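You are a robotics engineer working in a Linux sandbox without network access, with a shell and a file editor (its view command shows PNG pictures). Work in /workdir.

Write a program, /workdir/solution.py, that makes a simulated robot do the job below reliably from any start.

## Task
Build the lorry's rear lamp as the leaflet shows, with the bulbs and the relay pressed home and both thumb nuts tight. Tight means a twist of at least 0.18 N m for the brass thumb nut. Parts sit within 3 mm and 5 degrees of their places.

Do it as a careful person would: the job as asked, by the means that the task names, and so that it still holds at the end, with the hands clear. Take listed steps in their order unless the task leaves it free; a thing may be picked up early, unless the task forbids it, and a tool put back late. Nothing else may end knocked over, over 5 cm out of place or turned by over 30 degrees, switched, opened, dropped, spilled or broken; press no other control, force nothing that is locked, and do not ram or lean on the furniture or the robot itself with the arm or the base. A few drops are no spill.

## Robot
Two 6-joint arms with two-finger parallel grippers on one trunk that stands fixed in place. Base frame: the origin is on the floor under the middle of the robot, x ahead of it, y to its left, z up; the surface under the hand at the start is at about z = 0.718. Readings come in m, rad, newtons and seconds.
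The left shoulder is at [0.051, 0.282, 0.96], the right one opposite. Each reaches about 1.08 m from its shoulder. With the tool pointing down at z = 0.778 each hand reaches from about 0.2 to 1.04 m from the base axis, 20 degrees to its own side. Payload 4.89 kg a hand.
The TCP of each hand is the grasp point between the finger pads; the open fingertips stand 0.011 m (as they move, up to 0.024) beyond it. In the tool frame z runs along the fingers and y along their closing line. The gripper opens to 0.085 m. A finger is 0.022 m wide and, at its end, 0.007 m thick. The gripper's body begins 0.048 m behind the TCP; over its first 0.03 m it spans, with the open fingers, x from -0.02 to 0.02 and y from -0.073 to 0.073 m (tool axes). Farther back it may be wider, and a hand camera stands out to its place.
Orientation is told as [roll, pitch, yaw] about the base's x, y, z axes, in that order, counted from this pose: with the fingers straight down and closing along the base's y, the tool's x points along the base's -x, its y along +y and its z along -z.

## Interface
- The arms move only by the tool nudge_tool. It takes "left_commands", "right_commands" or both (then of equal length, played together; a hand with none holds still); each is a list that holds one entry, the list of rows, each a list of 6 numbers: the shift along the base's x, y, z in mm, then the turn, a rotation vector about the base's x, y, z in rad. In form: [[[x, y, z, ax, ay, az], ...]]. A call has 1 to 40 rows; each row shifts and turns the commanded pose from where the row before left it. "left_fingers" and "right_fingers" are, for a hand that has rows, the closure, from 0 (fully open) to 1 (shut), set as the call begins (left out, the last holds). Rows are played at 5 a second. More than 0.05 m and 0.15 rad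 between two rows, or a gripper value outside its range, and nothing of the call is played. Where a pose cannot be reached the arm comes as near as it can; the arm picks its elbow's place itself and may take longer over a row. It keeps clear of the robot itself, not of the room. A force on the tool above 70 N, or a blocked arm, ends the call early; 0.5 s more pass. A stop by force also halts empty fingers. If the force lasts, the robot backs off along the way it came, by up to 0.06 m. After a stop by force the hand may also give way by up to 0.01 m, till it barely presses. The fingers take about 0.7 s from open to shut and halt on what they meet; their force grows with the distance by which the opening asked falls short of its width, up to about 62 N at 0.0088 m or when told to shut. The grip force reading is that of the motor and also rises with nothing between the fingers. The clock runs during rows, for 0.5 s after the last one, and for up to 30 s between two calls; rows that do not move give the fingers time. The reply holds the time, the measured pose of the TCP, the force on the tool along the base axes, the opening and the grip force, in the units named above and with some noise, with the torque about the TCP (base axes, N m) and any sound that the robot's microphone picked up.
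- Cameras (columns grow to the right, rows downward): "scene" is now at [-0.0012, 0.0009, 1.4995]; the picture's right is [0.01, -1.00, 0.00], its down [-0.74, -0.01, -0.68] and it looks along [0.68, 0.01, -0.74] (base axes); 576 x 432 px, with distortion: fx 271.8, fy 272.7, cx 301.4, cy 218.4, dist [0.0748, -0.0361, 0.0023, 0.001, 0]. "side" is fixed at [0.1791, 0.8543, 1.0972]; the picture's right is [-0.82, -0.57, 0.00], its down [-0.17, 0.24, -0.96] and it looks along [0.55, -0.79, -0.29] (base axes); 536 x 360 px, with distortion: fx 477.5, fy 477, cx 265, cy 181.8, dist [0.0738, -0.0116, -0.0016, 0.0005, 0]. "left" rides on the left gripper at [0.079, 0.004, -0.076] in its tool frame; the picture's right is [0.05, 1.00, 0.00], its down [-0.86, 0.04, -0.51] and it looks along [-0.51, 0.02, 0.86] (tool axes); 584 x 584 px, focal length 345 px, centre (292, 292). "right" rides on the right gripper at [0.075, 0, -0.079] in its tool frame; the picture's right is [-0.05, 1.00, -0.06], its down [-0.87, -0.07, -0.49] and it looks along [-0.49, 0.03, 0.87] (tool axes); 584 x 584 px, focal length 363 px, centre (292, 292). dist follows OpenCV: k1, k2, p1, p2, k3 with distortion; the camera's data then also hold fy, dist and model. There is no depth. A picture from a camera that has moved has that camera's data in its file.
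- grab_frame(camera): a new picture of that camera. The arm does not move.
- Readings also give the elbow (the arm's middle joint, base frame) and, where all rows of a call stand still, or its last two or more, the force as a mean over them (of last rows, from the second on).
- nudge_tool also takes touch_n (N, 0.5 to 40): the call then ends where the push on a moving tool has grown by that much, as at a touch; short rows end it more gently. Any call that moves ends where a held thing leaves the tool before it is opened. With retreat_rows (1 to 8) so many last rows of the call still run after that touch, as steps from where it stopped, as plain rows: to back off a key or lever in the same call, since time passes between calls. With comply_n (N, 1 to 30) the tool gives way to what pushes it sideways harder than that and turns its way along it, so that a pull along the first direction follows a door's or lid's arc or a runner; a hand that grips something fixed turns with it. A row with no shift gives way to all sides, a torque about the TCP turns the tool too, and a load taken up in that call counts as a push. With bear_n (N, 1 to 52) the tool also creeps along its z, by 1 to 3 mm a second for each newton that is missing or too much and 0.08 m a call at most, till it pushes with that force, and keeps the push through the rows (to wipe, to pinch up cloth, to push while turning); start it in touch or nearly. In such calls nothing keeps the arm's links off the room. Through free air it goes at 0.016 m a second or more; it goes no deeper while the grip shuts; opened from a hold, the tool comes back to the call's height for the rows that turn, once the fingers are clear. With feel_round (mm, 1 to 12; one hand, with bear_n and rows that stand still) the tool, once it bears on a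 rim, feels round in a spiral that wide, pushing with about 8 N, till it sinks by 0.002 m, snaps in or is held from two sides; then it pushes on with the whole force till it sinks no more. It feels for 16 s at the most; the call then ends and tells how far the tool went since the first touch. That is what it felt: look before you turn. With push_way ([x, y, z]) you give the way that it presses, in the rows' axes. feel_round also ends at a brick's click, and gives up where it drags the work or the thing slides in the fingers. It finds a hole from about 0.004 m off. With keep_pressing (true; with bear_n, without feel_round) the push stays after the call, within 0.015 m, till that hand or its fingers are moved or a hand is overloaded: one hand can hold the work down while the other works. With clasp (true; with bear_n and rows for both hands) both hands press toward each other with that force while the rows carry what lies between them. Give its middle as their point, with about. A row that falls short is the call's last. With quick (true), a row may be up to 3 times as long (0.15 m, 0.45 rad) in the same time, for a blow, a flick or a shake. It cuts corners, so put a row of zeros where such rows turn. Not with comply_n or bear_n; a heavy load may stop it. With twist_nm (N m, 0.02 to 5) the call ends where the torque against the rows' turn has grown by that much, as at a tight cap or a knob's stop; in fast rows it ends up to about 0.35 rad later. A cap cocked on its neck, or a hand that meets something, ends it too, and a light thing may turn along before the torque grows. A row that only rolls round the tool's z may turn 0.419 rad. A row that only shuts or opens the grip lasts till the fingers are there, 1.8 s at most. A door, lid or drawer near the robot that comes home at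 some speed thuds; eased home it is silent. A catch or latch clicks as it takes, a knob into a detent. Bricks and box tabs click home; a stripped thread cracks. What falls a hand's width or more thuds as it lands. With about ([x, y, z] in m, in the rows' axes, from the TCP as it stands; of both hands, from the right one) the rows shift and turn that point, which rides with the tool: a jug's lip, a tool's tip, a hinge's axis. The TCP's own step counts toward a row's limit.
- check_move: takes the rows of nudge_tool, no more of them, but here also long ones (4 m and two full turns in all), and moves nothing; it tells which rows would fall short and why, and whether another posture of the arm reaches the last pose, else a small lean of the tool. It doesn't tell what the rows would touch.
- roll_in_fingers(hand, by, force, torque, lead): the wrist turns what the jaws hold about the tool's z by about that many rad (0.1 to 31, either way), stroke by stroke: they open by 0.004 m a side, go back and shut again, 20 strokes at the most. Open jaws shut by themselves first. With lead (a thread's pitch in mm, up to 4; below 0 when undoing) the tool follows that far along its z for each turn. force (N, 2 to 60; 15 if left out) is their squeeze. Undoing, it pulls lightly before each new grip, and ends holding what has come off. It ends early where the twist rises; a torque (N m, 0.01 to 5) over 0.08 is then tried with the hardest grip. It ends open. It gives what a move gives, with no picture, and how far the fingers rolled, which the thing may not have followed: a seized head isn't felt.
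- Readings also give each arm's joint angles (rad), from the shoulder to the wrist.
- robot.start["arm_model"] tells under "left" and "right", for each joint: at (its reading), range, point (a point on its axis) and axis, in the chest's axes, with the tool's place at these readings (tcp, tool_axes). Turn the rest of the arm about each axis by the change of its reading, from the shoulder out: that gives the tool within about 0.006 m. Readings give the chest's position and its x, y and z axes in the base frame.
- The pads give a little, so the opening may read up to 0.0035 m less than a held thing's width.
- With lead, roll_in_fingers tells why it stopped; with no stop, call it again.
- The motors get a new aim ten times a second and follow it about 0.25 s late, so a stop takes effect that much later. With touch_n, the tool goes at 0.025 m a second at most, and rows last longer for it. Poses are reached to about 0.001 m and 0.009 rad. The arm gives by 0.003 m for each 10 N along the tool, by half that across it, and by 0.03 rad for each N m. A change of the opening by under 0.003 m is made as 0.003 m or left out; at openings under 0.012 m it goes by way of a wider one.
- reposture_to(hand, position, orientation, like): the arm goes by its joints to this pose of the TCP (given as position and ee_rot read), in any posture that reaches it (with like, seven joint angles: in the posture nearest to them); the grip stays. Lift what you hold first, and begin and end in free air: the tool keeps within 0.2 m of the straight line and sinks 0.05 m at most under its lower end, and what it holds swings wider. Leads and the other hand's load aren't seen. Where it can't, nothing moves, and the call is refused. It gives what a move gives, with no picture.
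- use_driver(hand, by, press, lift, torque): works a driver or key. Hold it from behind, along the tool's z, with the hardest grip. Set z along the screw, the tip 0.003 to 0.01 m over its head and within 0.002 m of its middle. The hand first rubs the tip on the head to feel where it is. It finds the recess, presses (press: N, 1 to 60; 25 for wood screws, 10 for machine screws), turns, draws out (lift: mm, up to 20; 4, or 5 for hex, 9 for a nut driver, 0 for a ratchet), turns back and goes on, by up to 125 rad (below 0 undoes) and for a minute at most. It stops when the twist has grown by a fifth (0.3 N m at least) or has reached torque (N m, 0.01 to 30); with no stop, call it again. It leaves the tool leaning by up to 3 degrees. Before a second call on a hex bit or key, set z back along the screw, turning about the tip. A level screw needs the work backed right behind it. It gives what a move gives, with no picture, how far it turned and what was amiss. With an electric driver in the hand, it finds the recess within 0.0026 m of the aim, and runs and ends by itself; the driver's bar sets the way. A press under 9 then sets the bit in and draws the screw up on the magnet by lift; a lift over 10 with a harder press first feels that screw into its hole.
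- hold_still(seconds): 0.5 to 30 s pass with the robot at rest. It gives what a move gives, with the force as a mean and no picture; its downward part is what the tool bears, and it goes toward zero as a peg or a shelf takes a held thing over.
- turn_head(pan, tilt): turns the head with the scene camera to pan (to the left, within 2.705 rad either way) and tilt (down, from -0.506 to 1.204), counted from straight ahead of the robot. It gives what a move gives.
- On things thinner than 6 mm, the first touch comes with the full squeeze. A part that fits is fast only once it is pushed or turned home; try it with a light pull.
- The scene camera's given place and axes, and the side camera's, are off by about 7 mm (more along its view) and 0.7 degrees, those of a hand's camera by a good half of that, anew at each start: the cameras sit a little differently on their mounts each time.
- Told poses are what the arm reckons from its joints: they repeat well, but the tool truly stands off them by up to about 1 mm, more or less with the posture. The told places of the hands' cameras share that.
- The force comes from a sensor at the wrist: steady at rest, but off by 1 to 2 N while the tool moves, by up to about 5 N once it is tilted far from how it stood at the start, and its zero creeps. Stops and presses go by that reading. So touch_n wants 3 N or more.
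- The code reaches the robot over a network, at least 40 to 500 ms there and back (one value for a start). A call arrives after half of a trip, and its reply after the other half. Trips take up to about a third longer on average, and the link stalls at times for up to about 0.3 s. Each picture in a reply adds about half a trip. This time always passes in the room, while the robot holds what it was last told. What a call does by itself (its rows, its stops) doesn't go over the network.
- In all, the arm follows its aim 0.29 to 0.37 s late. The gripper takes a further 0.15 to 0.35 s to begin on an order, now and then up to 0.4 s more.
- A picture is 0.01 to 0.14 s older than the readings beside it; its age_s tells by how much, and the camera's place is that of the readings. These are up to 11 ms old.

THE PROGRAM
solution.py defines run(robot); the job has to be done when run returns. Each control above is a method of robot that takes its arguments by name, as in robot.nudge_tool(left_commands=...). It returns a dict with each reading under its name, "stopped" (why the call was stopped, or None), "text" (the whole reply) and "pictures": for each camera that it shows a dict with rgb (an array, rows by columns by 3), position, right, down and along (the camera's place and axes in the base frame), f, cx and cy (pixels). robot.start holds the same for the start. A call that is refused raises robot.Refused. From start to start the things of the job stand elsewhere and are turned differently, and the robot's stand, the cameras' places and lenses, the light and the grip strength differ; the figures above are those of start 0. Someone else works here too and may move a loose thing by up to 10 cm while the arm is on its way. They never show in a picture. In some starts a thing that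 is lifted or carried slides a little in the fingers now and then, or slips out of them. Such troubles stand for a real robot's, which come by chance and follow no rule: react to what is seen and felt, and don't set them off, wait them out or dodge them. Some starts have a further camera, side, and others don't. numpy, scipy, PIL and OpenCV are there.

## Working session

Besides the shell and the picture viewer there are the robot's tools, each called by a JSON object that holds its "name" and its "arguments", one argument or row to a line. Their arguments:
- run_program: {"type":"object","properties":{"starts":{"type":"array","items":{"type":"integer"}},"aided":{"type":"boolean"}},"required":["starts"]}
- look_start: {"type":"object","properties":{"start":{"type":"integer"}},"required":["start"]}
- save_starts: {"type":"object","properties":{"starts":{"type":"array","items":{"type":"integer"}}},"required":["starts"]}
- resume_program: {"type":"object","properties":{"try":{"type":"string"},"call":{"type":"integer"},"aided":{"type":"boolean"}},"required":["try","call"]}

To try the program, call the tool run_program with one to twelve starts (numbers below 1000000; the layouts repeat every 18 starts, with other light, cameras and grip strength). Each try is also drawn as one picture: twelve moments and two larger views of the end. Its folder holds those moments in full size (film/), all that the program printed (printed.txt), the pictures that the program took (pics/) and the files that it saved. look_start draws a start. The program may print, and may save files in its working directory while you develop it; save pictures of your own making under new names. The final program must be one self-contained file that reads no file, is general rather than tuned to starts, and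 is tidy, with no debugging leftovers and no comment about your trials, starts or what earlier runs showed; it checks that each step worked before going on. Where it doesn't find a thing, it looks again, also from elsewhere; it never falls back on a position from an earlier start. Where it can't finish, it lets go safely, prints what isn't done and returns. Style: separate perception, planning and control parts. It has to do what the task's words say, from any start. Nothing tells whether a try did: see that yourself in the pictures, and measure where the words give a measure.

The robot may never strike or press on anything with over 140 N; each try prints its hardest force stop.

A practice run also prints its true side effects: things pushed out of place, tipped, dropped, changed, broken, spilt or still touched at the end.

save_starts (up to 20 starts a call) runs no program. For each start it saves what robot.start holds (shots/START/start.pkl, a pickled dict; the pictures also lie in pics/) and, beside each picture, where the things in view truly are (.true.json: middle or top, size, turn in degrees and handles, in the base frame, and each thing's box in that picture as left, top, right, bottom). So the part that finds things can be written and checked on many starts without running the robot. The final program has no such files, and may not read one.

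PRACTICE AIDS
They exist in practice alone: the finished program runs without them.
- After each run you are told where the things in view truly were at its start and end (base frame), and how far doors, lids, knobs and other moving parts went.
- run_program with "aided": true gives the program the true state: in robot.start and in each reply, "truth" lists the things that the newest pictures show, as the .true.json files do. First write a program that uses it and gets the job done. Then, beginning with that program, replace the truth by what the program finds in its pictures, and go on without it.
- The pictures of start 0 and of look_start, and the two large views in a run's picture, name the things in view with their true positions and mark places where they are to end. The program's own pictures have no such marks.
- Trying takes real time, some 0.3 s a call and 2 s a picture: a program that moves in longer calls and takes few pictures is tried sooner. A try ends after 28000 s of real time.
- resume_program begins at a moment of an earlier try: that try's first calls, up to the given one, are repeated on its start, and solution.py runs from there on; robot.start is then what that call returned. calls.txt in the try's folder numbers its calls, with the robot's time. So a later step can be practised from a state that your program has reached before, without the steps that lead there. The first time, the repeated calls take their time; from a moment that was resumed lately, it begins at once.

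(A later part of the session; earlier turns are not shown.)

{"name": "run_program", "arguments": {
  "starts": [224,225,226,227,228,229,230,231,232,233,234,235]
}}

```text
start 224: the program ran to its end; ended at 1202 s after 515 calls; force stops 0; side effects: none; picture: runs/037_start224/film.png
truly, at the start (base frame, m): lamp reflector middle [0.832, 0.185, 0.735], turned 142.0 degrees; amber lamp lens middle [0.476, -0.484, 0.741], turned -131.0 degrees; lamp reflector middle [0.94, 0.124, 0.735], turned 61.0 degrees; red lamp lens middle [0.638, -0.328, 0.749], turned 22.0 degrees; lamp reflector middle [0.691, 0.119, 0.735], turned -18.0 degrees; white lamp lens middle [0.739, -0.498, 0.749], turned 10.0 degrees; chrome lamp bezel middle [0.886, -0.148, 0.737], turned -97.0 degrees; lamp bulb middle [0.834, 0.299, 0.725], turned 0.0 degrees; lamp bulb middle [0.669, 0.179, 0.727], turned 147.0 degrees; lamp bulb middle [0.634, -0.068, 0.725], turned -43.0 degrees; brass thumb nut middle [0.885, -0.518, 0.73], turned -115.0 degrees; brass thumb nut middle [0.803, -0.355, 0.73], turned 166.0 degrees; flasher relay middle [0.812, -0.403, 0.736], turned 128.0 degrees; rear lamp housing middle [0.738, -0.13, 0.743], turned -97.0 degrees; lamp kit board middle [0.789, -0.136, 0.726], turned -97.0 degrees
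truly, at the end (base frame, m): lamp reflector middle [0.77, -0.057, 0.75], turned 102.0 degrees; amber lamp lens middle [0.77, -0.057, 0.765], turned -78.0 degrees; lamp reflector middle [0.761, -0.132, 0.75], turned 97.0 degrees; red lamp lens middle [0.761, -0.132, 0.765], turned 78.0 degrees; lamp reflector middle [0.752, -0.208, 0.75], turned 46.0 degrees; white lamp lens middle [0.752, -0.208, 0.765], turned 70.0 degrees; chrome lamp bezel middle [0.761, -0.132, 0.747], turned -97.0 degrees; lamp bulb middle [0.77, -0.057, 0.761], turned -28.0 degrees; lamp bulb middle [0.752, -0.208, 0.761], turned -177.0 degrees; lamp bulb middle [0.761, -0.132, 0.761], turned -74.0 degrees; brass thumb nut middle [0.777, 0.006, 0.758], turned 22.0 degrees; brass thumb nut middle [0.745, -0.27, 0.758], turned -36.0 degrees; flasher relay middle [0.694, -0.163, 0.755], turned -97.0 degrees; teal bike shorts middle [0.681, -0.699, 0.747], its own corners (two of the hem, then the upper outer ends) [[0.635, -0.683, 0.715], [0.627, -0.801, 0.715], [0.733, -0.827, 0.719], [0.777, -0.682, 0.717]], the middle of its top edge [0.693, -0.777, 0.716], 19% lying open
truly, parts that move: brown carton left bottom flap turns from 90 (shut) to 0 (open) degrees: 0 at the start, 0 to 0 on the way, 0 at the end; brown carton back bottom flap turns from 90 (shut) to 0 (open) degrees: 0 at the start, 0 to 0 on the way, 0 at the end
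The lamp is built.

start 225: the program ran to its end; ended at 1503 s after 553 calls; force stops 0; side effects: none; picture: runs/037_start225/film.png
truly, at the start (base frame, m): lamp reflector middle [0.609, 0.426, 0.739], turned -22.0 degrees; amber lamp lens middle [0.74, -0.121, 0.754], turned -124.0 degrees; lamp reflector middle [0.563, 0.246, 0.736], turned 100.0 degrees; red lamp lens middle [0.773, -0.281, 0.754], turned 4.0 degrees; lamp reflector middle [0.792, 0.447, 0.739], turned -58.0 degrees; white lamp lens middle [0.628, -0.151, 0.754], turned -16.0 degrees; chrome lamp bezel middle [0.856, 0.123, 0.741], turned 89.0 degrees; lamp bulb middle [0.745, 0.342, 0.752], turned -78.0 degrees; lamp bulb middle [0.661, 0.53, 0.728], turned 80.0 degrees; lamp bulb middle [0.804, 0.327, 0.737], turned -147.0 degrees; brass thumb nut middle [1.069, -0.205, 0.725], turned -57.0 degrees; brass thumb nut middle [0.864, -0.106, 0.734], turned 116.0 degrees; flasher relay middle [0.902, -0.199, 0.74], turned -118.0 degrees; rear lamp housing middle [0.692, 0.085, 0.747], turned -83.0 degrees
truly, at the end (base frame, m): lamp reflector middle [0.716, 0.088, 0.755], turned -78.0 degrees; amber lamp lens middle [0.707, 0.166, 0.77], turned -132.0 degrees; lamp reflector middle [0.725, 0.009, 0.755], turned 46.0 degrees; red lamp lens middle [0.716, 0.088, 0.77], turned 66.0 degrees; lamp reflector middle [0.706, 0.166, 0.755], turned -100.0 degrees; white lamp lens middle [0.726, 0.009, 0.77], turned 34.0 degrees; chrome lamp bezel middle [0.716, 0.088, 0.751], turned 96.0 degrees; lamp bulb middle [0.725, 0.01, 0.766], turned -105.0 degrees; lamp bulb middle [0.707, 0.167, 0.766], turned 31.0 degrees; lamp bulb middle [0.716, 0.088, 0.766], turned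 163.0 degrees; brass thumb nut middle [0.699, 0.232, 0.763], turned -106.0 degrees; brass thumb nut middle [0.733, -0.055, 0.763], turned 177.0 degrees; flasher relay middle [0.656, 0.041, 0.759], turned -83.0 degrees; teal bike shorts middle [0.776, -0.48, 0.75], its own corners (two of the hem, then the upper outer ends) [[0.727, -0.475, 0.718], [0.747, -0.592, 0.719], [0.857, -0.592, 0.722], [0.864, -0.441, 0.72]], the middle of its top edge [0.806, -0.553, 0.719], 18% lying open
truly, parts that move: brown carton back bottom flap turns from 90 (shut) to 0 (open) degrees: 0 at the start, 0 to 0 on the way, 0 at the end
The lamp is built.

start 226: the program ran to its end; ended at 1261 s after 552 calls; force stops 0; side effects: none; picture: runs/037_start226/film.png
truly, at the start (base frame, m): lamp reflector middle [0.838, 0.418, 0.727], turned 87.0 degrees; amber lamp lens middle [0.838, -0.223, 0.75], turned 66.0 degrees; lamp reflector middle [0.665, 0.27, 0.735], turned -34.0 degrees; red lamp lens middle [0.652, -0.341, 0.75], turned -177.0 degrees; lamp reflector middle [0.904, 0.359, 0.735], turned -77.0 degrees; white lamp lens middle [0.587, -0.171, 0.746], turned -74.0 degrees; chrome lamp bezel middle [0.861, -0.022, 0.737], turned -76.0 degrees; lamp bulb middle [0.853, 0.278, 0.733], turned 104.0 degrees; lamp bulb middle [0.747, 0.348, 0.733], turned 72.0 degrees; lamp bulb middle [0.915, 0.231, 0.733], turned -27.0 degrees; brass thumb nut middle [0.783, -0.381, 0.73], turned -143.0 degrees; brass thumb nut middle [1.001, -0.34, 0.721], turned 61.0 degrees; flasher relay middle [0.754, -0.204, 0.736], turned 133.0 degrees; teal bike shorts middle [0.7, -0.583, 0.747], its own corners (two of the hem, then the upper outer ends) [[0.653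, -0.57, 0.715], [0.652, -0.689, 0.715], [0.76, -0.709, 0.718], [0.794, -0.561, 0.717]], the middle of its top edge [0.717, -0.661, 0.715], 19% lying open; rear lamp housing middle [0.719, -0.012, 0.743], turned -93.0 degrees; lamp kit board middle [0.772, -0.015, 0.726], turned -93.0 degrees
truly, at the end (base frame, m): lamp reflector middle [0.743, -0.014, 0.751], turned 13.0 degrees; amber lamp lens middle [0.748, 0.065, 0.766], turned 94.0 degrees; lamp reflector middle [0.739, -0.092, 0.751], turned -52.0 degrees; red lamp lens middle [0.744, -0.013, 0.766], turned -128.0 degrees; lamp reflector middle [0.747, 0.065, 0.751], turned -127.0 degrees; white lamp lens middle [0.739, -0.092, 0.766], turned -11.0 degrees; chrome lamp bezel middle [0.743, -0.013, 0.747], turned -93.0 degrees; lamp bulb middle [0.739, -0.092, 0.762], turned 143.0 degrees; lamp bulb middle [0.747, 0.065, 0.762], turned 144.0 degrees; lamp bulb middle [0.743, -0.014, 0.762], turned 45.0 degrees; brass thumb nut middle [0.735, -0.157, 0.759], turned 152.0 degrees; brass thumb nut middle [0.751, 0.13, 0.759], turned 32.0 degrees; flasher relay middle [0.676, -0.049, 0.756], turned -94.0 degrees; teal bike shorts middle [0.7, -0.583, 0.747], its own corners (two of the hem, then the upper outer ends) [[0.653, -0.57, 0.715], [0.652, -0.689, 0.715], [0.76, -0.709, 0.718], [0.794, -0.561, 0.717]], the middle of its top edge [0.717, -0.661, 0.715], 19% lying open
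truly, parts that move: brown carton back wall turns from 90 (shut) to 0 (open) degrees: 178 at the start, 178 to 178 on the way, 178 at the end
The lamp is built.

start 227: the program ran to its end; ended at 1264 s after 547 calls; force stops 0; side effects: none; picture: runs/037_start227/film.png
truly, at the start (base frame, m): lamp reflector middle [0.655, 0.136, 0.729], turned -16.0 degrees; amber lamp lens middle [0.779, -0.413, 0.752], turned -83.0 degrees; lamp reflector middle [0.842, 0.24, 0.738], turned -27.0 degrees; red lamp lens middle [0.962, -0.391, 0.748], turned -153.0 degrees; lamp reflector middle [1.042, 0.195, 0.729], turned 167.0 degrees; white lamp lens middle [0.634, -0.208, 0.743], turned 107.0 degrees; chrome lamp bezel middle [0.943, -0.089, 0.739], turned -105.0 degrees; lamp bulb middle [0.866, 0.357, 0.727], turned -3.0 degrees; lamp bulb middle [0.799, 0.368, 0.727], turned 52.0 degrees; lamp bulb middle [0.878, 0.13, 0.736], turned -39.0 degrees; brass thumb nut middle [0.909, -0.315, 0.732], turned -80.0 degrees; brass thumb nut middle [0.823, -0.35, 0.732], turned -150.0 degrees; flasher relay middle [0.853, -0.414, 0.739], turned -120.0 degrees; rear lamp housing middle [0.786, -0.056, 0.745], turned -96.0 degrees; lamp kit board middle [0.836, -0.061, 0.729], turned -96.0 degrees; teal bike shorts middle [0.739, -0.625, 0.75], its own corners (two of the hem, then the upper outer ends) [[0.692, -0.61, 0.718], [0.686, -0.728, 0.718], [0.793, -0.753, 0.721], [0.834, -0.607, 0.72]], the middle of its top edge [0.752, -0.703, 0.718], 19% lying open
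truly, at the end (base frame, m): lamp reflector middle [0.809, -0.058, 0.753], turned -63.0 degrees; amber lamp lens middle [0.817, 0.016, 0.767], turned -41.0 degrees; lamp reflector middle [0.816, 0.016, 0.753], turned -137.0 degrees; red lamp lens middle [0.809, -0.058, 0.767], turned -103.0 degrees; lamp reflector middle [0.801, -0.132, 0.753], turned 138.0 degrees; white lamp lens middle [0.801, -0.133, 0.767], turned 141.0 degrees; chrome lamp bezel middle [0.809, -0.059, 0.749], turned -96.0 degrees; lamp bulb middle [0.809, -0.058, 0.763], turned 149.0 degrees; lamp bulb middle [0.817, 0.017, 0.763], turned 25.0 degrees; lamp bulb middle [0.801, -0.132, 0.763], turned 148.0 degrees; brass thumb nut middle [0.823, 0.078, 0.76], turned -45.0 degrees; brass thumb nut middle [0.794, -0.194, 0.76], turned -84.0 degrees; flasher relay middle [0.744, -0.089, 0.757], turned -96.0 degrees; teal bike shorts middle [0.739, -0.625, 0.75], its own corners (two of the hem, then the upper outer ends) [[0.692, -0.61, 0.718], [0.686, -0.728, 0.718], [0.793, -0.753, 0.721], [0.834, -0.607, 0.72]], the middle of its top edge [0.752, -0.703, 0.718], 19% lying open
truly, parts that move: brown carton left bottom flap turns from 90 (shut) to 0 (open) degrees: 0 at the start, 0 to 0 on the way, 0 at the end; brown carton back wall turns from 90 (shut) to 0 (open) degrees: 178 at the start, 178 to 178 on the way, 178 at the end; brown carton back bottom flap turns from 90 (shut) to 0 (open) degrees: 0 at the start, 0 to 0 on the way, 0 at the end
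The lamp is built.

start 228: the program ran to its end; ended at 1249 s after 519 calls; force stops 0; side effects: none; picture: runs/037_start228/film.png
truly, at the start (base frame, m): lamp reflector middle [0.729, 0.411, 0.726], turned 57.0 degrees; amber lamp lens middle [0.534, -0.223, 0.74], turned 106.0 degrees; lamp reflector middle [0.701, 0.282, 0.734], turned -33.0 degrees; red lamp lens middle [0.84, -0.449, 0.74], turned 65.0 degrees; lamp reflector middle [0.839, 0.212, 0.734], turned 161.0 degrees; white lamp lens middle [0.618, -0.374, 0.749], turned -81.0 degrees; chrome lamp bezel middle [0.869, -0.054, 0.736], turned -74.0 degrees; lamp bulb middle [0.637, 0.217, 0.732], turned -54.0 degrees; lamp bulb middle [0.602, 0.093, 0.724], turned 34.0 degrees; lamp bulb middle [0.797, 0.148, 0.732], turned -125.0 degrees; brass thumb nut middle [0.804, -0.327, 0.729], turned -52.0 degrees; brass thumb nut middle [0.847, -0.303, 0.729], turned 131.0 degrees; flasher relay middle [0.815, -0.229, 0.735], turned -119.0 degrees; rear lamp housing middle [0.709, -0.034, 0.742], turned -92.0 degrees; lamp kit board middle [0.76, -0.035, 0.725], turned -92.0 degrees
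truly, at the end (base frame, m): lamp reflector middle [0.734, 0.041, 0.75], turned 1.0 degrees; amber lamp lens middle [0.734, 0.042, 0.764], turned 128.0 degrees; lamp reflector middle [0.731, -0.034, 0.75], turned -137.0 degrees; red lamp lens middle [0.732, -0.034, 0.764], turned 116.0 degrees; lamp reflector middle [0.729, -0.11, 0.75], turned 84.0 degrees; white lamp lens middle [0.728, -0.11, 0.764], turned -30.0 degrees; chrome lamp bezel middle [0.731, -0.035, 0.746], turned -92.0 degrees; lamp bulb middle [0.734, 0.042, 0.76], turned 27.0 degrees; lamp bulb middle [0.729, -0.111, 0.76], turned 88.0 degrees; lamp bulb middle [0.731, -0.034, 0.76], turned 44.0 degrees; brass thumb nut middle [0.726, -0.173, 0.758], turned 114.0 degrees; brass thumb nut middle [0.736, 0.104, 0.758], turned -172.0 degrees; flasher relay middle [0.667, -0.07, 0.754], turned -92.0 degrees; teal bike shorts middle [0.702, -0.605, 0.746], its own corners (two of the hem, then the upper outer ends) [[0.655, -0.593, 0.715], [0.656, -0.711, 0.715], [0.765, -0.729, 0.718], [0.796, -0.58, 0.716]], the middle of its top edge [0.721, -0.682, 0.715], 19% lying open
truly, parts that move: brown carton left wall turns from 90 (shut) to 0 (open) degrees: 2 at the start, 2 to 2 on the way, 2 at the end; brown carton front bottom flap turns from 90 (shut) to 0 (open) degrees: 0 at the start, 0 to 0 on the way, 0 at the end
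The lamp is built.

start 229: the program ran to its end; ended at 1279 s after 530 calls; force stops 0; side effects: none; picture: runs/037_start229/film.png
truly, at the start (base frame, m): lamp reflector middle [0.704, 0.313, 0.733], turned 136.0 degrees; amber lamp lens middle [0.832, -0.288, 0.748], turned 57.0 degrees; lamp reflector middle [0.948, 0.428, 0.724], turned -17.0 degrees; red lamp lens middle [0.658, -0.333, 0.748], turned 45.0 degrees; lamp reflector middle [0.968, 0.235, 0.732], turned -50.0 degrees; white lamp lens middle [0.711, -0.254, 0.748], turned -101.0 degrees; chrome lamp bezel middle [0.895, -0.044, 0.735], turned 97.0 degrees; lamp bulb middle [0.787, 0.393, 0.722], turned -127.0 degrees; lamp bulb middle [0.622, 0.214, 0.722], turned 45.0 degrees; lamp bulb middle [0.87, 0.312, 0.731], turned -106.0 degrees; brass thumb nut middle [0.93, -0.407, 0.728], turned 22.0 degrees; brass thumb nut middle [0.98, -0.313, 0.719], turned 102.0 degrees; flasher relay middle [0.809, -0.463, 0.725], turned 59.0 degrees; rear lamp housing middle [0.745, -0.018, 0.741], turned -93.0 degrees; teal bike shorts middle [0.732, -0.589, 0.744], its own corners (two of the hem, then the upper outer ends) [[0.685, -0.576, 0.712], [0.685, -0.695, 0.712], [0.794, -0.714, 0.716], [0.826, -0.566, 0.714]], the middle of its top edge [0.75, -0.666, 0.713], 19% lying open; lamp kit board middle [0.799, -0.02, 0.724], turned -93.0 degrees
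truly, at the end (base frame, m): lamp reflector middle [0.769, -0.018, 0.749], turned 111.0 degrees; amber lamp lens middle [0.773, 0.061, 0.764], turned 91.0 degrees; lamp reflector middle [0.773, 0.061, 0.749], turned -54.0 degrees; red lamp lens middle [0.769, -0.018, 0.764], turned 83.0 degrees; lamp reflector middle [0.765, -0.099, 0.749], turned -101.0 degrees; white lamp lens middle [0.765, -0.099, 0.764], turned -65.0 degrees; chrome lamp bezel middle [0.769, -0.019, 0.745], turned 87.0 degrees; lamp bulb middle [0.769, -0.019, 0.76], turned 144.0 degrees; lamp bulb middle [0.765, -0.099, 0.76], turned 88.0 degrees; lamp bulb middle [0.773, 0.061, 0.76], turned 144.0 degrees; brass thumb nut middle [0.776, 0.127, 0.758], turned -101.0 degrees; brass thumb nut middle [0.762, -0.165, 0.758], turned -13.0 degrees; flasher relay middle [0.701, -0.055, 0.754], turned -93.0 degrees; teal bike shorts middle [0.732, -0.589, 0.744], its own corners (two of the hem, then the upper outer ends) [[0.685, -0.576, 0.712], [0.685, -0.695, 0.712], [0.794, -0.714, 0.716], [0.826, -0.566, 0.714]], the middle of its top edge [0.75, -0.666, 0.713], 19% lying open
truly, parts that move: brown carton back bottom flap turns from 90 (shut) to 0 (open) degrees: 0 at the start, 0 to 0 on the way, 0 at the end
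The lamp is built.

start 230: the program ran to its end; ended at 1360 s after 528 calls; force stops 0; side effects: none; picture: runs/037_start230/film.png
truly, at the start (base frame, m): lamp reflector middle [0.924, 0.324, 0.736], turned -163.0 degrees; amber lamp lens middle [0.599, -0.221, 0.742], turned 124.0 degrees; lamp reflector middle [0.989, 0.386, 0.727], turned -59.0 degrees; red lamp lens middle [0.839, -0.264, 0.751], turned 50.0 degrees; lamp reflector middle [0.924, 0.213, 0.736], turned -111.0 degrees; white lamp lens middle [0.737, -0.368, 0.751], turned 173.0 degrees; chrome lamp bezel middle [0.925, 0.031, 0.738], turned 104.0 degrees; lamp bulb middle [0.746, 0.292, 0.734], turned 68.0 degrees; lamp bulb middle [0.82, 0.283, 0.734], turned 4.0 degrees; lamp bulb middle [0.638, 0.388, 0.725], turned 111.0 degrees; brass thumb nut middle [0.629, -0.081, 0.722], turned 14.0 degrees; brass thumb nut middle [0.96, -0.276, 0.731], turned -156.0 degrees; flasher relay middle [0.935, -0.371, 0.737], turned -114.0 degrees; rear lamp housing middle [0.763, -0.004, 0.744], turned -87.0 degrees; lamp kit board middle [0.815, -0.002, 0.727], turned -87.0 degrees
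truly, at the end (base frame, m): lamp reflector middle [0.783, 0.075, 0.751], turned 161.0 degrees; amber lamp lens middle [0.783, 0.075, 0.766], turned 140.0 degrees; lamp reflector middle [0.787, -0.003, 0.751], turned -21.0 degrees; red lamp lens middle [0.787, -0.003, 0.766], turned 103.0 degrees; lamp reflector middle [0.79, -0.08, 0.751], turned -171.0 degrees; white lamp lens middle [0.791, -0.079, 0.766], turned -115.0 degrees; chrome lamp bezel middle [0.787, -0.002, 0.748], turned 92.0 degrees; lamp bulb middle [0.787, -0.003, 0.762], turned 165.0 degrees; lamp bulb middle [0.783, 0.074, 0.762], turned 71.0 degrees; lamp bulb middle [0.79, -0.08, 0.762], turned -23.0 degrees; brass thumb nut middle [0.78, 0.138, 0.76], turned -76.0 degrees; brass thumb nut middle [0.793, -0.144, 0.76], turned -158.0 degrees; flasher relay middle [0.725, -0.045, 0.756], turned -87.0 degrees; teal bike shorts middle [0.806, -0.574, 0.748], its own corners (two of the hem, then the upper outer ends) [[0.758, -0.566, 0.716], [0.769, -0.684, 0.716], [0.879, -0.692, 0.719], [0.897, -0.541, 0.718]], the middle of its top edge [0.831, -0.649, 0.716], 19% lying open
truly, parts that move: brown carton left bottom flap turns from 90 (shut) to 0 (open) degrees: 0 at the start, 0 to 0 on the way, 0 at the end; brown carton back top flap turns from 90 (shut) to 0 (open) degrees: 0 at the start, 0 to 0 on the way, 0 at the end
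The lamp is built.

start 231: the program ran to its end; ended at 1369 s after 550 calls; force stops 0; side effects: none; picture: runs/037_start231/film.png
truly, at the start (base frame, m): lamp reflector middle [0.802, 0.347, 0.74], turned -128.0 degrees; amber lamp lens middle [0.659, -0.389, 0.755], turned -150.0 degrees; lamp reflector middle [0.83, 0.268, 0.74], turned -76.0 degrees; red lamp lens middle [0.764, -0.341, 0.755], turned 38.0 degrees; lamp reflector middle [0.887, 0.305, 0.74], turned 19.0 degrees; white lamp lens middle [0.603, -0.252, 0.752], turned 41.0 degrees; chrome lamp bezel middle [0.891, -0.045, 0.742], turned 105.0 degrees; lamp bulb middle [0.646, 0.306, 0.729], turned 37.0 degrees; lamp bulb middle [0.811, 0.172, 0.738], turned -66.0 degrees; lamp bulb middle [0.609, 0.022, 0.729], turned -142.0 degrees; brass thumb nut middle [0.842, -0.407, 0.735], turned 153.0 degrees; brass thumb nut middle [0.884, -0.215, 0.735], turned 95.0 degrees; flasher relay middle [0.891, -0.394, 0.741], turned -46.0 degrees; teal bike shorts middle [0.704, -0.584, 0.751], its own corners (two of the hem, then the upper outer ends) [[0.657, -0.57, 0.72], [0.654, -0.688, 0.72], [0.761, -0.71, 0.723], [0.799, -0.564, 0.721]], the middle of its top edge [0.719, -0.662, 0.72], 19% lying open; rear lamp housing middle [0.735, -0.014, 0.748], turned -94.0 degrees; lamp kit board middle [0.788, -0.018, 0.731], turned -94.0 degrees
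truly, at the end (base frame, m): lamp reflector middle [0.764, 0.064, 0.756], turned -137.0 degrees; amber lamp lens middle [0.764, 0.063, 0.771], turned -111.0 degrees; lamp reflector middle [0.752, -0.094, 0.756], turned 139.0 degrees; red lamp lens middle [0.758, -0.015, 0.771], turned 87.0 degrees; lamp reflector middle [0.758, -0.015, 0.756], turned -56.0 degrees; white lamp lens middle [0.752, -0.094, 0.771], turned 105.0 degrees; chrome lamp bezel middle [0.758, -0.015, 0.752], turned 86.0 degrees; lamp bulb middle [0.752, -0.094, 0.766], turned 87.0 degrees; lamp bulb middle [0.758, -0.015, 0.766], turned 35.0 degrees; lamp bulb middle [0.764, 0.063, 0.766], turned 44.0 degrees; brass thumb nut middle [0.747, -0.159, 0.764], turned 49.0 degrees; brass thumb nut middle [0.769, 0.128, 0.764], turned -80.0 degrees; flasher relay middle [0.69, -0.05, 0.76], turned -94.0 degrees; teal bike shorts middle [0.704, -0.584, 0.751], its own corners (two of the hem, then the upper outer ends) [[0.657, -0.57, 0.72], [0.654, -0.688, 0.72], [0.761, -0.71, 0.723], [0.799, -0.564, 0.721]], the middle of its top edge [0.719, -0.662, 0.72], 19% lying open
truly, parts that move: brown carton back bottom flap turns from 90 (shut) to 0 (open) degrees: 0 at the start, 0 to 0 on the way, 0 at the end
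The lamp is built.

start 232: the program ran to its end; ended at 1249 s after 529 calls; force stops 0; side effects: none; picture: runs/037_start232/film.png
truly, at the start (base frame, m): lamp reflector middle [1.007, 0.358, 0.739], turned 89.0 degrees; amber lamp lens middle [0.707, -0.385, 0.756], turned -142.0 degrees; lamp reflector middle [0.596, -0.01, 0.733], turned 132.0 degrees; red lamp lens middle [0.713, -0.282, 0.756], turned 125.0 degrees; lamp reflector middle [0.602, 0.158, 0.733], turned 93.0 degrees; white lamp lens middle [0.833, -0.334, 0.756], turned 74.0 degrees; chrome lamp bezel middle [0.934, -0.049, 0.744], turned -104.0 degrees; lamp bulb middle [0.94, 0.161, 0.739], turned -97.0 degrees; lamp bulb middle [0.909, 0.38, 0.731], turned -163.0 degrees; lamp bulb middle [0.709, 0.307, 0.735], turned -135.0 degrees; brass thumb nut middle [0.877, -0.396, 0.736], turned -58.0 degrees; brass thumb nut middle [0.848, -0.255, 0.736], turned -88.0 degrees; flasher relay middle [0.963, -0.298, 0.743], turned -37.0 degrees; rear lamp housing middle [0.79, -0.024, 0.75], turned -93.0 degrees; lamp kit board middle [0.843, -0.027, 0.732], turned -93.0 degrees; teal bike shorts middle [0.77, -0.595, 0.753], its own corners (two of the hem, then the upper outer ends) [[0.723, -0.582, 0.721], [0.722, -0.7, 0.721], [0.83, -0.72, 0.725], [0.864, -0.572, 0.723]], the middle of its top edge [0.787, -0.672, 0.721], 19% lying open
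truly, at the end (base frame, m): lamp reflector middle [0.81, -0.103, 0.757], turned 2.0 degrees; amber lamp lens middle [0.819, 0.054, 0.772], turned -115.0 degrees; lamp reflector middle [0.819, 0.053, 0.757], turned 110.0 degrees; red lamp lens middle [0.815, -0.025, 0.772], turned 175.0 degrees; lamp reflector middle [0.815, -0.025, 0.757], turned 41.0 degrees; white lamp lens middle [0.81, -0.103, 0.772], turned 119.0 degrees; chrome lamp bezel middle [0.814, -0.025, 0.754], turned -93.0 degrees; lamp bulb middle [0.819, 0.053, 0.768], turned 52.0 degrees; lamp bulb middle [0.814, -0.025, 0.768], turned 143.0 degrees; lamp bulb middle [0.81, -0.103, 0.768], turned -177.0 degrees; brass thumb nut middle [0.806, -0.168, 0.766], turned -65.0 degrees; brass thumb nut middle [0.823, 0.118, 0.766], turned -65.0 degrees; flasher relay middle [0.748, -0.06, 0.762], turned -93.0 degrees; teal bike shorts middle [0.77, -0.595, 0.753], its own corners (two of the hem, then the upper outer ends) [[0.723, -0.582, 0.721], [0.722, -0.7, 0.721], [0.83, -0.72, 0.725], [0.864, -0.572, 0.723]], the middle of its top edge [0.787, -0.672, 0.721], 19% lying open
truly, parts that move: brown carton left bottom flap turns from 90 (shut) to 0 (open) degrees: 0 at the start, 0 to 0 on the way, 0 at the end; brown carton back wall turns from 90 (shut) to 0 (open) degrees: 178 at the start, 178 to 178 on the way, 178 at the end; brown carton back bottom flap turns from 90 (shut) to 0 (open) degrees: 0 at the start, 0 to 0 on the way, 0 at the end
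The lamp is built.

start 233: the program ran to its end; ended at 1412 s after 555 calls; force stops 0; side effects: none; picture: runs/037_start233/film.png
truly, at the start (base frame, m): lamp reflector middle [0.6, 0.409, 0.743], turned 107.0 degrees; amber lamp lens middle [0.676, -0.233, 0.757], turned -114.0 degrees; lamp reflector middle [0.897, 0.55, 0.734], turned -9.0 degrees; red lamp lens middle [0.877, -0.303, 0.748], turned 31.0 degrees; lamp reflector middle [0.56, 0.514, 0.734], turned -23.0 degrees; white lamp lens middle [0.725, -0.11, 0.757], turned 79.0 degrees; chrome lamp bezel middle [0.848, 0.12, 0.745], turned -87.0 degrees; lamp bulb middle [0.592, 0.292, 0.735], turned -146.0 degrees; lamp bulb middle [0.716, 0.459, 0.741], turned -70.0 degrees; lamp bulb middle [0.709, 0.532, 0.732], turned -18.0 degrees; brass thumb nut middle [0.818, -0.07, 0.737], turned 126.0 degrees; brass thumb nut middle [0.963, -0.242, 0.729], turned -89.0 degrees; flasher relay middle [0.946, -0.164, 0.735], turned -117.0 degrees; rear lamp housing middle [0.701, 0.113, 0.75], turned -87.0 degrees; lamp kit board middle [0.752, 0.116, 0.734], turned -87.0 degrees
truly, at the end (base frame, m): lamp reflector middle [0.72, 0.189, 0.758], turned 93.0 degrees; amber lamp lens middle [0.721, 0.19, 0.772], turned -68.0 degrees; lamp reflector middle [0.727, 0.039, 0.758], turned -93.0 degrees; red lamp lens middle [0.723, 0.114, 0.772], turned 97.0 degrees; lamp reflector middle [0.724, 0.114, 0.758], turned -65.0 degrees; white lamp lens middle [0.727, 0.039, 0.772], turned 130.0 degrees; chrome lamp bezel middle [0.724, 0.114, 0.754], turned -87.0 degrees; lamp bulb middle [0.727, 0.039, 0.768], turned 169.0 degrees; lamp bulb middle [0.72, 0.19, 0.768], turned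 -26.0 degrees; lamp bulb middle [0.724, 0.114, 0.768], turned 135.0 degrees; brass thumb nut middle [0.73, -0.023, 0.766], turned -147.0 degrees; brass thumb nut middle [0.718, 0.252, 0.766], turned -28.0 degrees; flasher relay middle [0.663, 0.074, 0.762], turned -87.0 degrees; teal bike shorts middle [0.739, -0.457, 0.755], its own corners (two of the hem, then the upper outer ends) [[0.691, -0.449, 0.723], [0.702, -0.566, 0.723], [0.812, -0.575, 0.726], [0.83, -0.425, 0.725]], the middle of its top edge [0.764, -0.532, 0.723], 19% lying open; folded orange bike shorts middle [0.587, -0.789, 0.746], turned 4.0 degrees; folded black bike shorts middle [0.591, -0.808, 0.729], turned 1.0 degrees
truly, parts that move: brown carton back bottom flap turns from 90 (shut) to 0 (open) degrees: 0 at the start, 0 to 0 on the way, 0 at the end
The lamp is built.

start 234: the program ran to its end; ended at 1444 s after 550 calls; force stops 0; side effects: none; picture: runs/037_start234/film.png
truly, at the start (base frame, m): lamp reflector middle [0.588, 0.426, 0.73], turned -58.0 degrees; amber lamp lens middle [0.709, -0.231, 0.753], turned 52.0 degrees; lamp reflector middle [0.616, 0.201, 0.736], turned -85.0 degrees; red lamp lens middle [0.826, -0.382, 0.749], turned 133.0 degrees; lamp reflector middle [0.844, 0.259, 0.739], turned -158.0 degrees; white lamp lens middle [0.535, -0.123, 0.745], turned 85.0 degrees; chrome lamp bezel middle [0.885, 0.019, 0.741], turned -85.0 degrees; lamp bulb middle [0.739, 0.274, 0.737], turned 150.0 degrees; lamp bulb middle [0.919, 0.302, 0.728], turned -42.0 degrees; lamp bulb middle [0.548, 0.291, 0.728], turned -22.0 degrees; brass thumb nut middle [0.6, 0.041, 0.725], turned -36.0 degrees; brass thumb nut middle [0.831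, -0.253, 0.734], turned 45.0 degrees; flasher relay middle [0.957, -0.391, 0.731], turned -53.0 degrees; rear lamp housing middle [0.737, 0.006, 0.747], turned -85.0 degrees; lamp kit board middle [0.788, 0.01, 0.73], turned -85.0 degrees
truly, at the end (base frame, m): lamp reflector middle [0.753, 0.082, 0.754], turned -74.0 degrees; amber lamp lens middle [0.753, 0.082, 0.768], turned 86.0 degrees; lamp reflector middle [0.767, -0.068, 0.754], turned -138.0 degrees; red lamp lens middle [0.76, 0.008, 0.768], turned -127.0 degrees; lamp reflector middle [0.76, 0.007, 0.754], turned 152.0 degrees; white lamp lens middle [0.767, -0.068, 0.768], turned 139.0 degrees; chrome lamp bezel middle [0.76, 0.007, 0.75], turned -85.0 degrees; lamp bulb middle [0.76, 0.007, 0.764], turned 164.0 degrees; lamp bulb middle [0.767, -0.068, 0.764], turned 124.0 degrees; lamp bulb middle [0.753, 0.083, 0.764], turned -115.0 degrees; brass thumb nut middle [0.772, -0.131, 0.762], turned -147.0 degrees; brass thumb nut middle [0.748, 0.145, 0.762], turned -30.0 degrees; flasher relay middle [0.701, -0.036, 0.758], turned -85.0 degrees; teal bike shorts middle [0.799, -0.562, 0.751], its own corners (two of the hem, then the upper outer ends) [[0.751, -0.556, 0.719], [0.767, -0.673, 0.719], [0.877, -0.678, 0.723], [0.889, -0.526, 0.721]], the middle of its top edge [0.827, -0.637, 0.719], 19% lying open
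truly, parts that move: brown carton left wall turns from 90 (shut) to 0 (open) degrees: 2 at the start, 2 to 2 on the way, 2 at the end; brown carton back bottom flap turns from 90 (shut) to 0 (open) degrees: 0.2 at the start, 0.2 to 0.2 on the way, 0.2 at the end; brown carton left bottom flap turns from 90 (shut) to 0 (open) degrees: 0 at the start, 0 to 0 on the way, 0 at the end
The lamp is built.

start 235: the program ran to its end; ended at 665 s after 334 calls; force stops 0; side effects: none; picture: runs/037_start235/film.png
truly, at the start (base frame, m): lamp reflector middle [0.465, 0.272, 0.732], turned 5.0 degrees; amber lamp lens middle [0.723, -0.404, 0.755], turned -169.0 degrees; lamp reflector middle [0.687, 0.163, 0.741], turned -173.0 degrees; red lamp lens middle [0.959, -0.422, 0.75], turned 152.0 degrees; lamp reflector middle [0.906, 0.194, 0.732], turned -38.0 degrees; white lamp lens middle [0.512, -0.255, 0.746], turned 132.0 degrees; chrome lamp bezel middle [0.858, -0.085, 0.743], turned 104.0 degrees; lamp bulb middle [0.577, -0.157, 0.73], turned -150.0 degrees; lamp bulb middle [0.727, 0.298, 0.73], turned 123.0 degrees; lamp bulb middle [0.697, 0.302, 0.73], turned -144.0 degrees; brass thumb nut middle [0.774, -0.511, 0.727], turned -116.0 degrees; brass thumb nut middle [0.845, -0.567, 0.727], turned -40.0 degrees; flasher relay middle [0.851, -0.284, 0.742], turned -131.0 degrees; rear lamp housing middle [0.703, -0.115, 0.748], turned -84.0 degrees; lamp kit board middle [0.754, -0.109, 0.732], turned -84.0 degrees
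truly, at the end (base frame, m): lamp reflector middle [0.717, -0.038, 0.756], turned -16.0 degrees; amber lamp lens middle [0.723, -0.404, 0.755], turned -169.0 degrees; lamp reflector middle [0.734, -0.186, 0.756], turned 145.0 degrees; red lamp lens middle [0.959, -0.422, 0.75], turned 152.0 degrees; lamp reflector middle [0.726, -0.112, 0.756], turned -76.0 degrees; white lamp lens middle [0.512, -0.255, 0.746], turned 132.0 degrees; chrome lamp bezel middle [0.858, -0.085, 0.743], turned 104.0 degrees; lamp bulb middle [0.718, -0.038, 0.766], turned -149.0 degrees; lamp bulb middle [0.728, 0.298, 0.73], turned 124.0 degrees; lamp bulb middle [0.698, 0.302, 0.73], turned -142.0 degrees; brass thumb nut middle [0.774, -0.511, 0.727], turned -116.0 degrees; brass thumb nut middle [0.845, -0.567, 0.727], turned -40.0 degrees; flasher relay middle [0.851, -0.284, 0.742], turned -131.0 degrees
truly, parts that move: brown carton back wall turns from 90 (shut) to 0 (open) degrees: 178 at the start, 178 to 178 on the way, 178 at the end
Stopped: a bulb did not get to its seat: the fingers did not get round it.
Not done: middle bulb, right bulb, left lens, middle lens, right lens, bezel, left thumb nut, right thumb nut, relay.
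```

```bash
cd /workdir; ls runs/037_start235/pics | grep png | tail -42 | tr '\n' ' '; tail -32 runs/037_start235/calls.txt | tr '\n' '|'; cat dev/mont.py; ls runs | grep -E 'start(1|19|55|91|217)$' | tr '\n' ' '
```

```text
255_left.png 259_left.png 261_left.png 263_left.png 267_left.png 271_left.png 273_left.png 275_left.png 278_left.png 282_left.png 284_left.png 286_left.png 291_left.png 295_left.png 297_left.png 299_left.png 303_left.png 307_left.png 309_left.png 311_left.png 313_left.png 318_left.png 320_left.png 322_left.png 325_left.png 330_left.png 332_left.png 334_left.png 337_left.png 341_left.png 343_left.png 346_left.png 351_left.png 355_left.png 357_left.png 359_left.png 363_left.png 367_left.png 369_left.png 371_left.png 373_left.png 377_left.png 303 599.8 s nudge_tool|304 601.0 s nudge_tool|305 602.2 s nudge_tool|306 603.4 s nudge_tool|307 603.5 s grab_frame|308 606.1 s nudge_tool|309 607.5 s nudge_tool|310 611.3 s nudge_tool|311 611.5 s grab_frame|312 615.9 s nudge_tool|313 616.1 s grab_frame|314 619.1 s nudge_tool|315 619.3 s grab_frame|316 626.9 s nudge_tool|317 628.1 s nudge_tool|318 628.3 s grab_frame|319 630.9 s nudge_tool|320 632.3 s nudge_tool|321 635.9 s nudge_tool|322 636.1 s grab_frame|323 639.8 s nudge_tool|324 640.0 s grab_frame|325 642.9 s nudge_tool|326 643.1 s grab_frame|327 651.4 s nudge_tool|328 651.6 s grab_frame|329 654.1 s nudge_tool|330 655.5 s nudge_tool|331 659.1 s nudge_tool|332 659.3 s grab_frame|333 660.9 s nudge_tool|334 665.0 s nudge_tool|import sys,glob,os,cv2,numpy as np
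run,lo,hi=sys.argv[1],int(sys.argv[2]),int(sys.argv[3]); W=int(sys.argv[4]) if len(sys.argv)>4 else 330; C=int(sys.argv[5]) if len(sys.argv)>5 else 5
fs=[f for f in sorted(glob.glob(f'runs/{run}/pics/*.png')) if lo<=int(os.path.basename(f).split('_')[0])<=hi]
ims=[]
for f in fs:
    im=cv2.resize(cv2.imread(f),(W,W),interpolation=cv2.INTER_AREA); cv2.putText(im,os.path.basename(f)[:-4],(3,14),0,0.5,(0,255,255),1); ims.append(im)
while len(ims)%C: ims.append(np.zeros_like(ims[0]))
cv2.imwrite('/tmp/m.png',np.vstack([np.hstack(ims[i:i+C]) for i in range(0,len(ims),C)]))
010_start1 011_start1 013_start55 016_start91 017_start91 030_start217 
```

```bash
cd /workdir; python3 dev/mont.py 037_start235 230 284 380 4; ls runs/037_start235/pics | grep png | awk -F_ '$1>215 && $1<256' | tr '\n' ' '; sed -n '186,222p' runs/037_start235/calls.txt | sed 's/ s nudge_tool/n/; s/ s grab_frame/G/' | tr '\n' '|'
```

```text
230_right.png 232_right.png 236_left.png 238_left.png 244_left.png 248_left.png 250_left.png 252_left.png 255_left.png 186 338.1n|187 339.1n|188 340.1n|189 341.1n|190 342.1n|191 343.1n|192 344.1n|193 346.1n|194 349.1n|195 350.5n|196 350.7G|197 353.0n|198 353.2G|199 357.6n|200 360.9n|201 361.0G|202 365.0n|203 365.2G|204 373.1n|205 374.3n|206 375.5n|207 376.7n|208 376.9G|209 379.4n|210 380.9n|211 384.5n|212 384.7G|213 389.1n|214 389.3G|215 392.4n|216 392.6G|217 402.1n|218 402.3G|219 404.8n|220 406.2n|221 409.8n|222 410.0G|
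```

View /tmp/m.png

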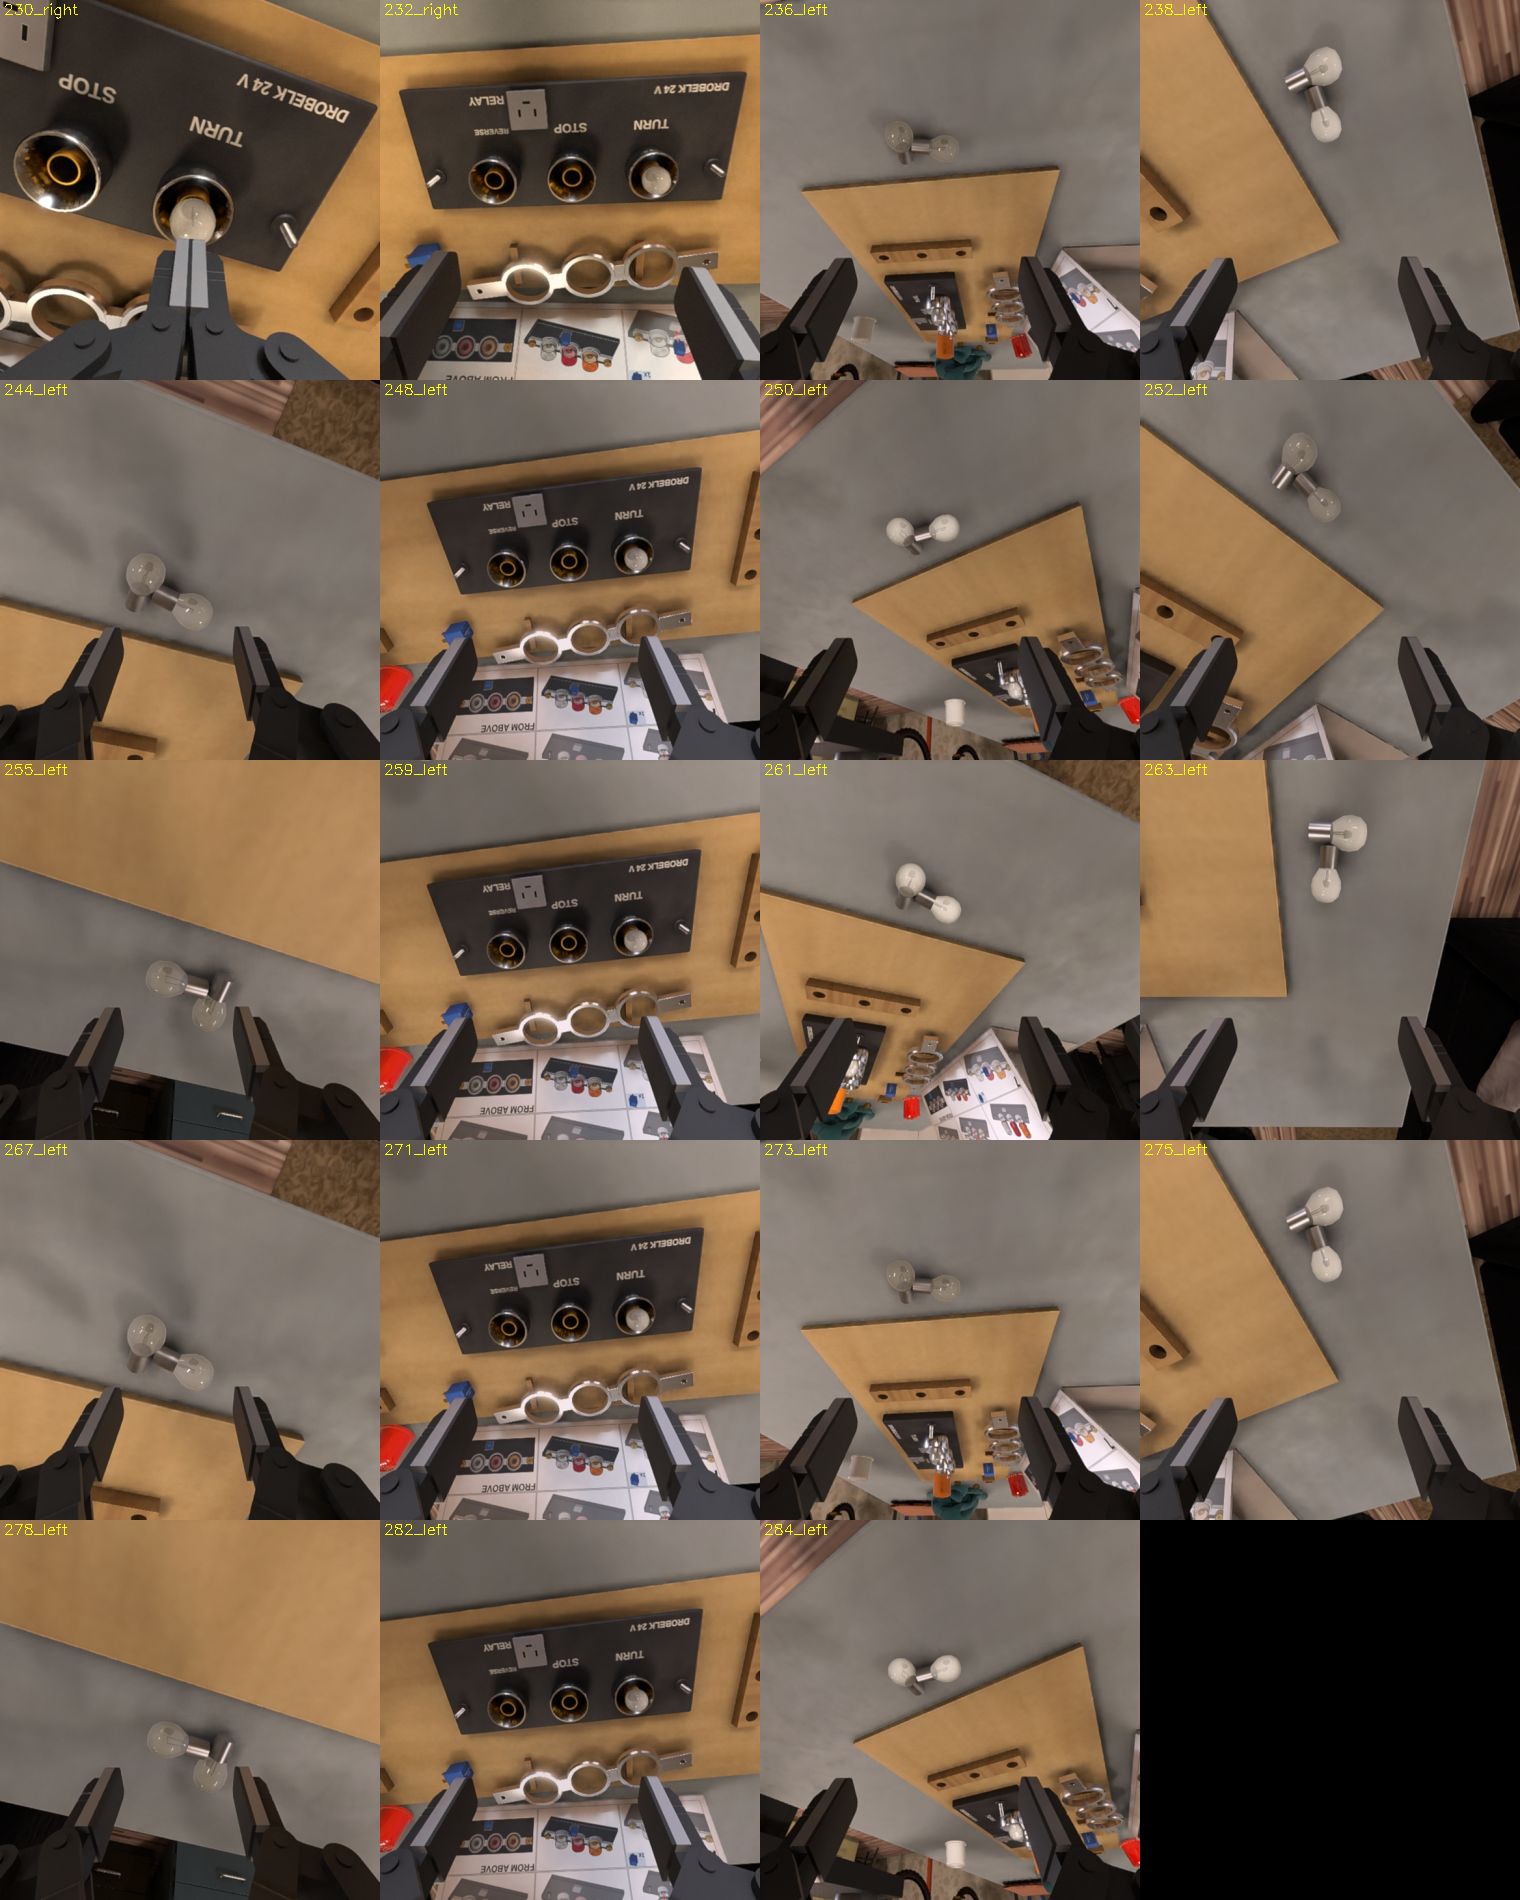

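```bash
cd /workdir; cat dev/state.py; ls runs/037_start235/pics | grep png | awk -F_ '$1<215' | sed 's/.png//; s/_right/r/; s/_left/l/' | tr '\n' ' '; ls shots | tr '\n' ' '
```

```text
# replays a run's saved pictures through set_up and writes dev/st_<start>.py (calibration literal for resumed experiments)
import sys,json
exec(open('/workdir/dev/lib.py').read())
run=sys.argv[1]; s=int(run.split('start')[1]); st=pickle.load(open(f'/workdir/shots/{s}/start.pkl','rb'))
files=[f for f in sorted(glob.glob(f'/workdir/runs/{run}/pics/*.png')) if not os.path.basename(f).startswith('000')]
def pic(f):
    d=json.load(open(f[:-3]+'json')); d={k:(np.array(v) if isinstance(v,list) else v) for k,v in d.items()}; d['rgb']=cv2.imread(f)[:,:,::-1]; return d
class Replay:
    def __init__(f): f.start=st; f.r={k:v for k,v in st.items() if k not in('pictures','arm_model')}; f.i=0
    def nudge_tool(f,**kw):
        for h in ('left','right'):
            if h+'_commands' in kw:
                rows=np.array(kw[h+'_commands'][0]); R=Rotation.from_euler('xyz',f.r[h+'_ee_rot'])
                for r in rows: R=Rotation.from_rotvec(r[3:])*R
                f.r[h+'_ee_rot']=list(R.as_euler('xyz')); f.r[h+'_position']=list(np.array(f.r[h+'_position'])+rows[:,:3].sum(0)/1000)
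        return dict(f.r,stopped=None)
    def grab_frame(f,camera):
        fn=files[f.i]; f.i+=1; assert camera in fn,(camera,fn); return dict(pictures={camera:pic(fn)})
r=Replay(); arms=Arms(r); sc=Scout(r,arms); Scout.take_stock=lambda *a:None; site=sc.set_up()
P=lambda p:(p.p.tolist(),p.R.tolist())
def plain(x): return {k:plain(v) for k,v in x.items()} if isinstance(x,dict) else np.array(x).tolist()
S=dict(frame=P(site.frame),scale=float(site.kit.scale),leaflet=(P(site.leaflet.pose),site.leaflet.half.tolist()),model=plain(st['arm_model']),
       hands={h.side:(P(h.mount_error),h.bias.tolist()) for h in arms.hands})
open(f'/workdir/dev/st_{s}.py','w').write('\nSTATE=%r\n'%S); print(site.frame.p,bearing(site.frame.x)/DEG,site.kit.scale,[h.bias*1000 for h in arms.hands])
000l 000r 000_scene 000_side 004_scene 006r 009r 011r 014r 016r 019r 021r 024r 026r 029r 031r 034r 036r 038r 041r 043r 046r 048r 050r 054l 057l 059l 062l 064l 067l 069l 072l 074l 077l 079l 082l 084l 086l 089l 091l 093l 096l 098l 101l 104l 106l 112l 132l 134l 136l 139l 142l 155l 157l 159l 162l 166r 181r 183r 186r 188r 193r 210r 212r 0 1 10 11 12 13 14 15 16 17 18 19 2 213 216 218 22 27 3 36 4 5 6 7 8 9 900018 
```

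{"name": "save_starts", "arguments": {
  "starts": [235]
}}

```text
shots/235: start.pkl, pics/000_scene.true.json, pics/000_right.true.json, pics/000_left.true.json, pics/000_side.true.json
```

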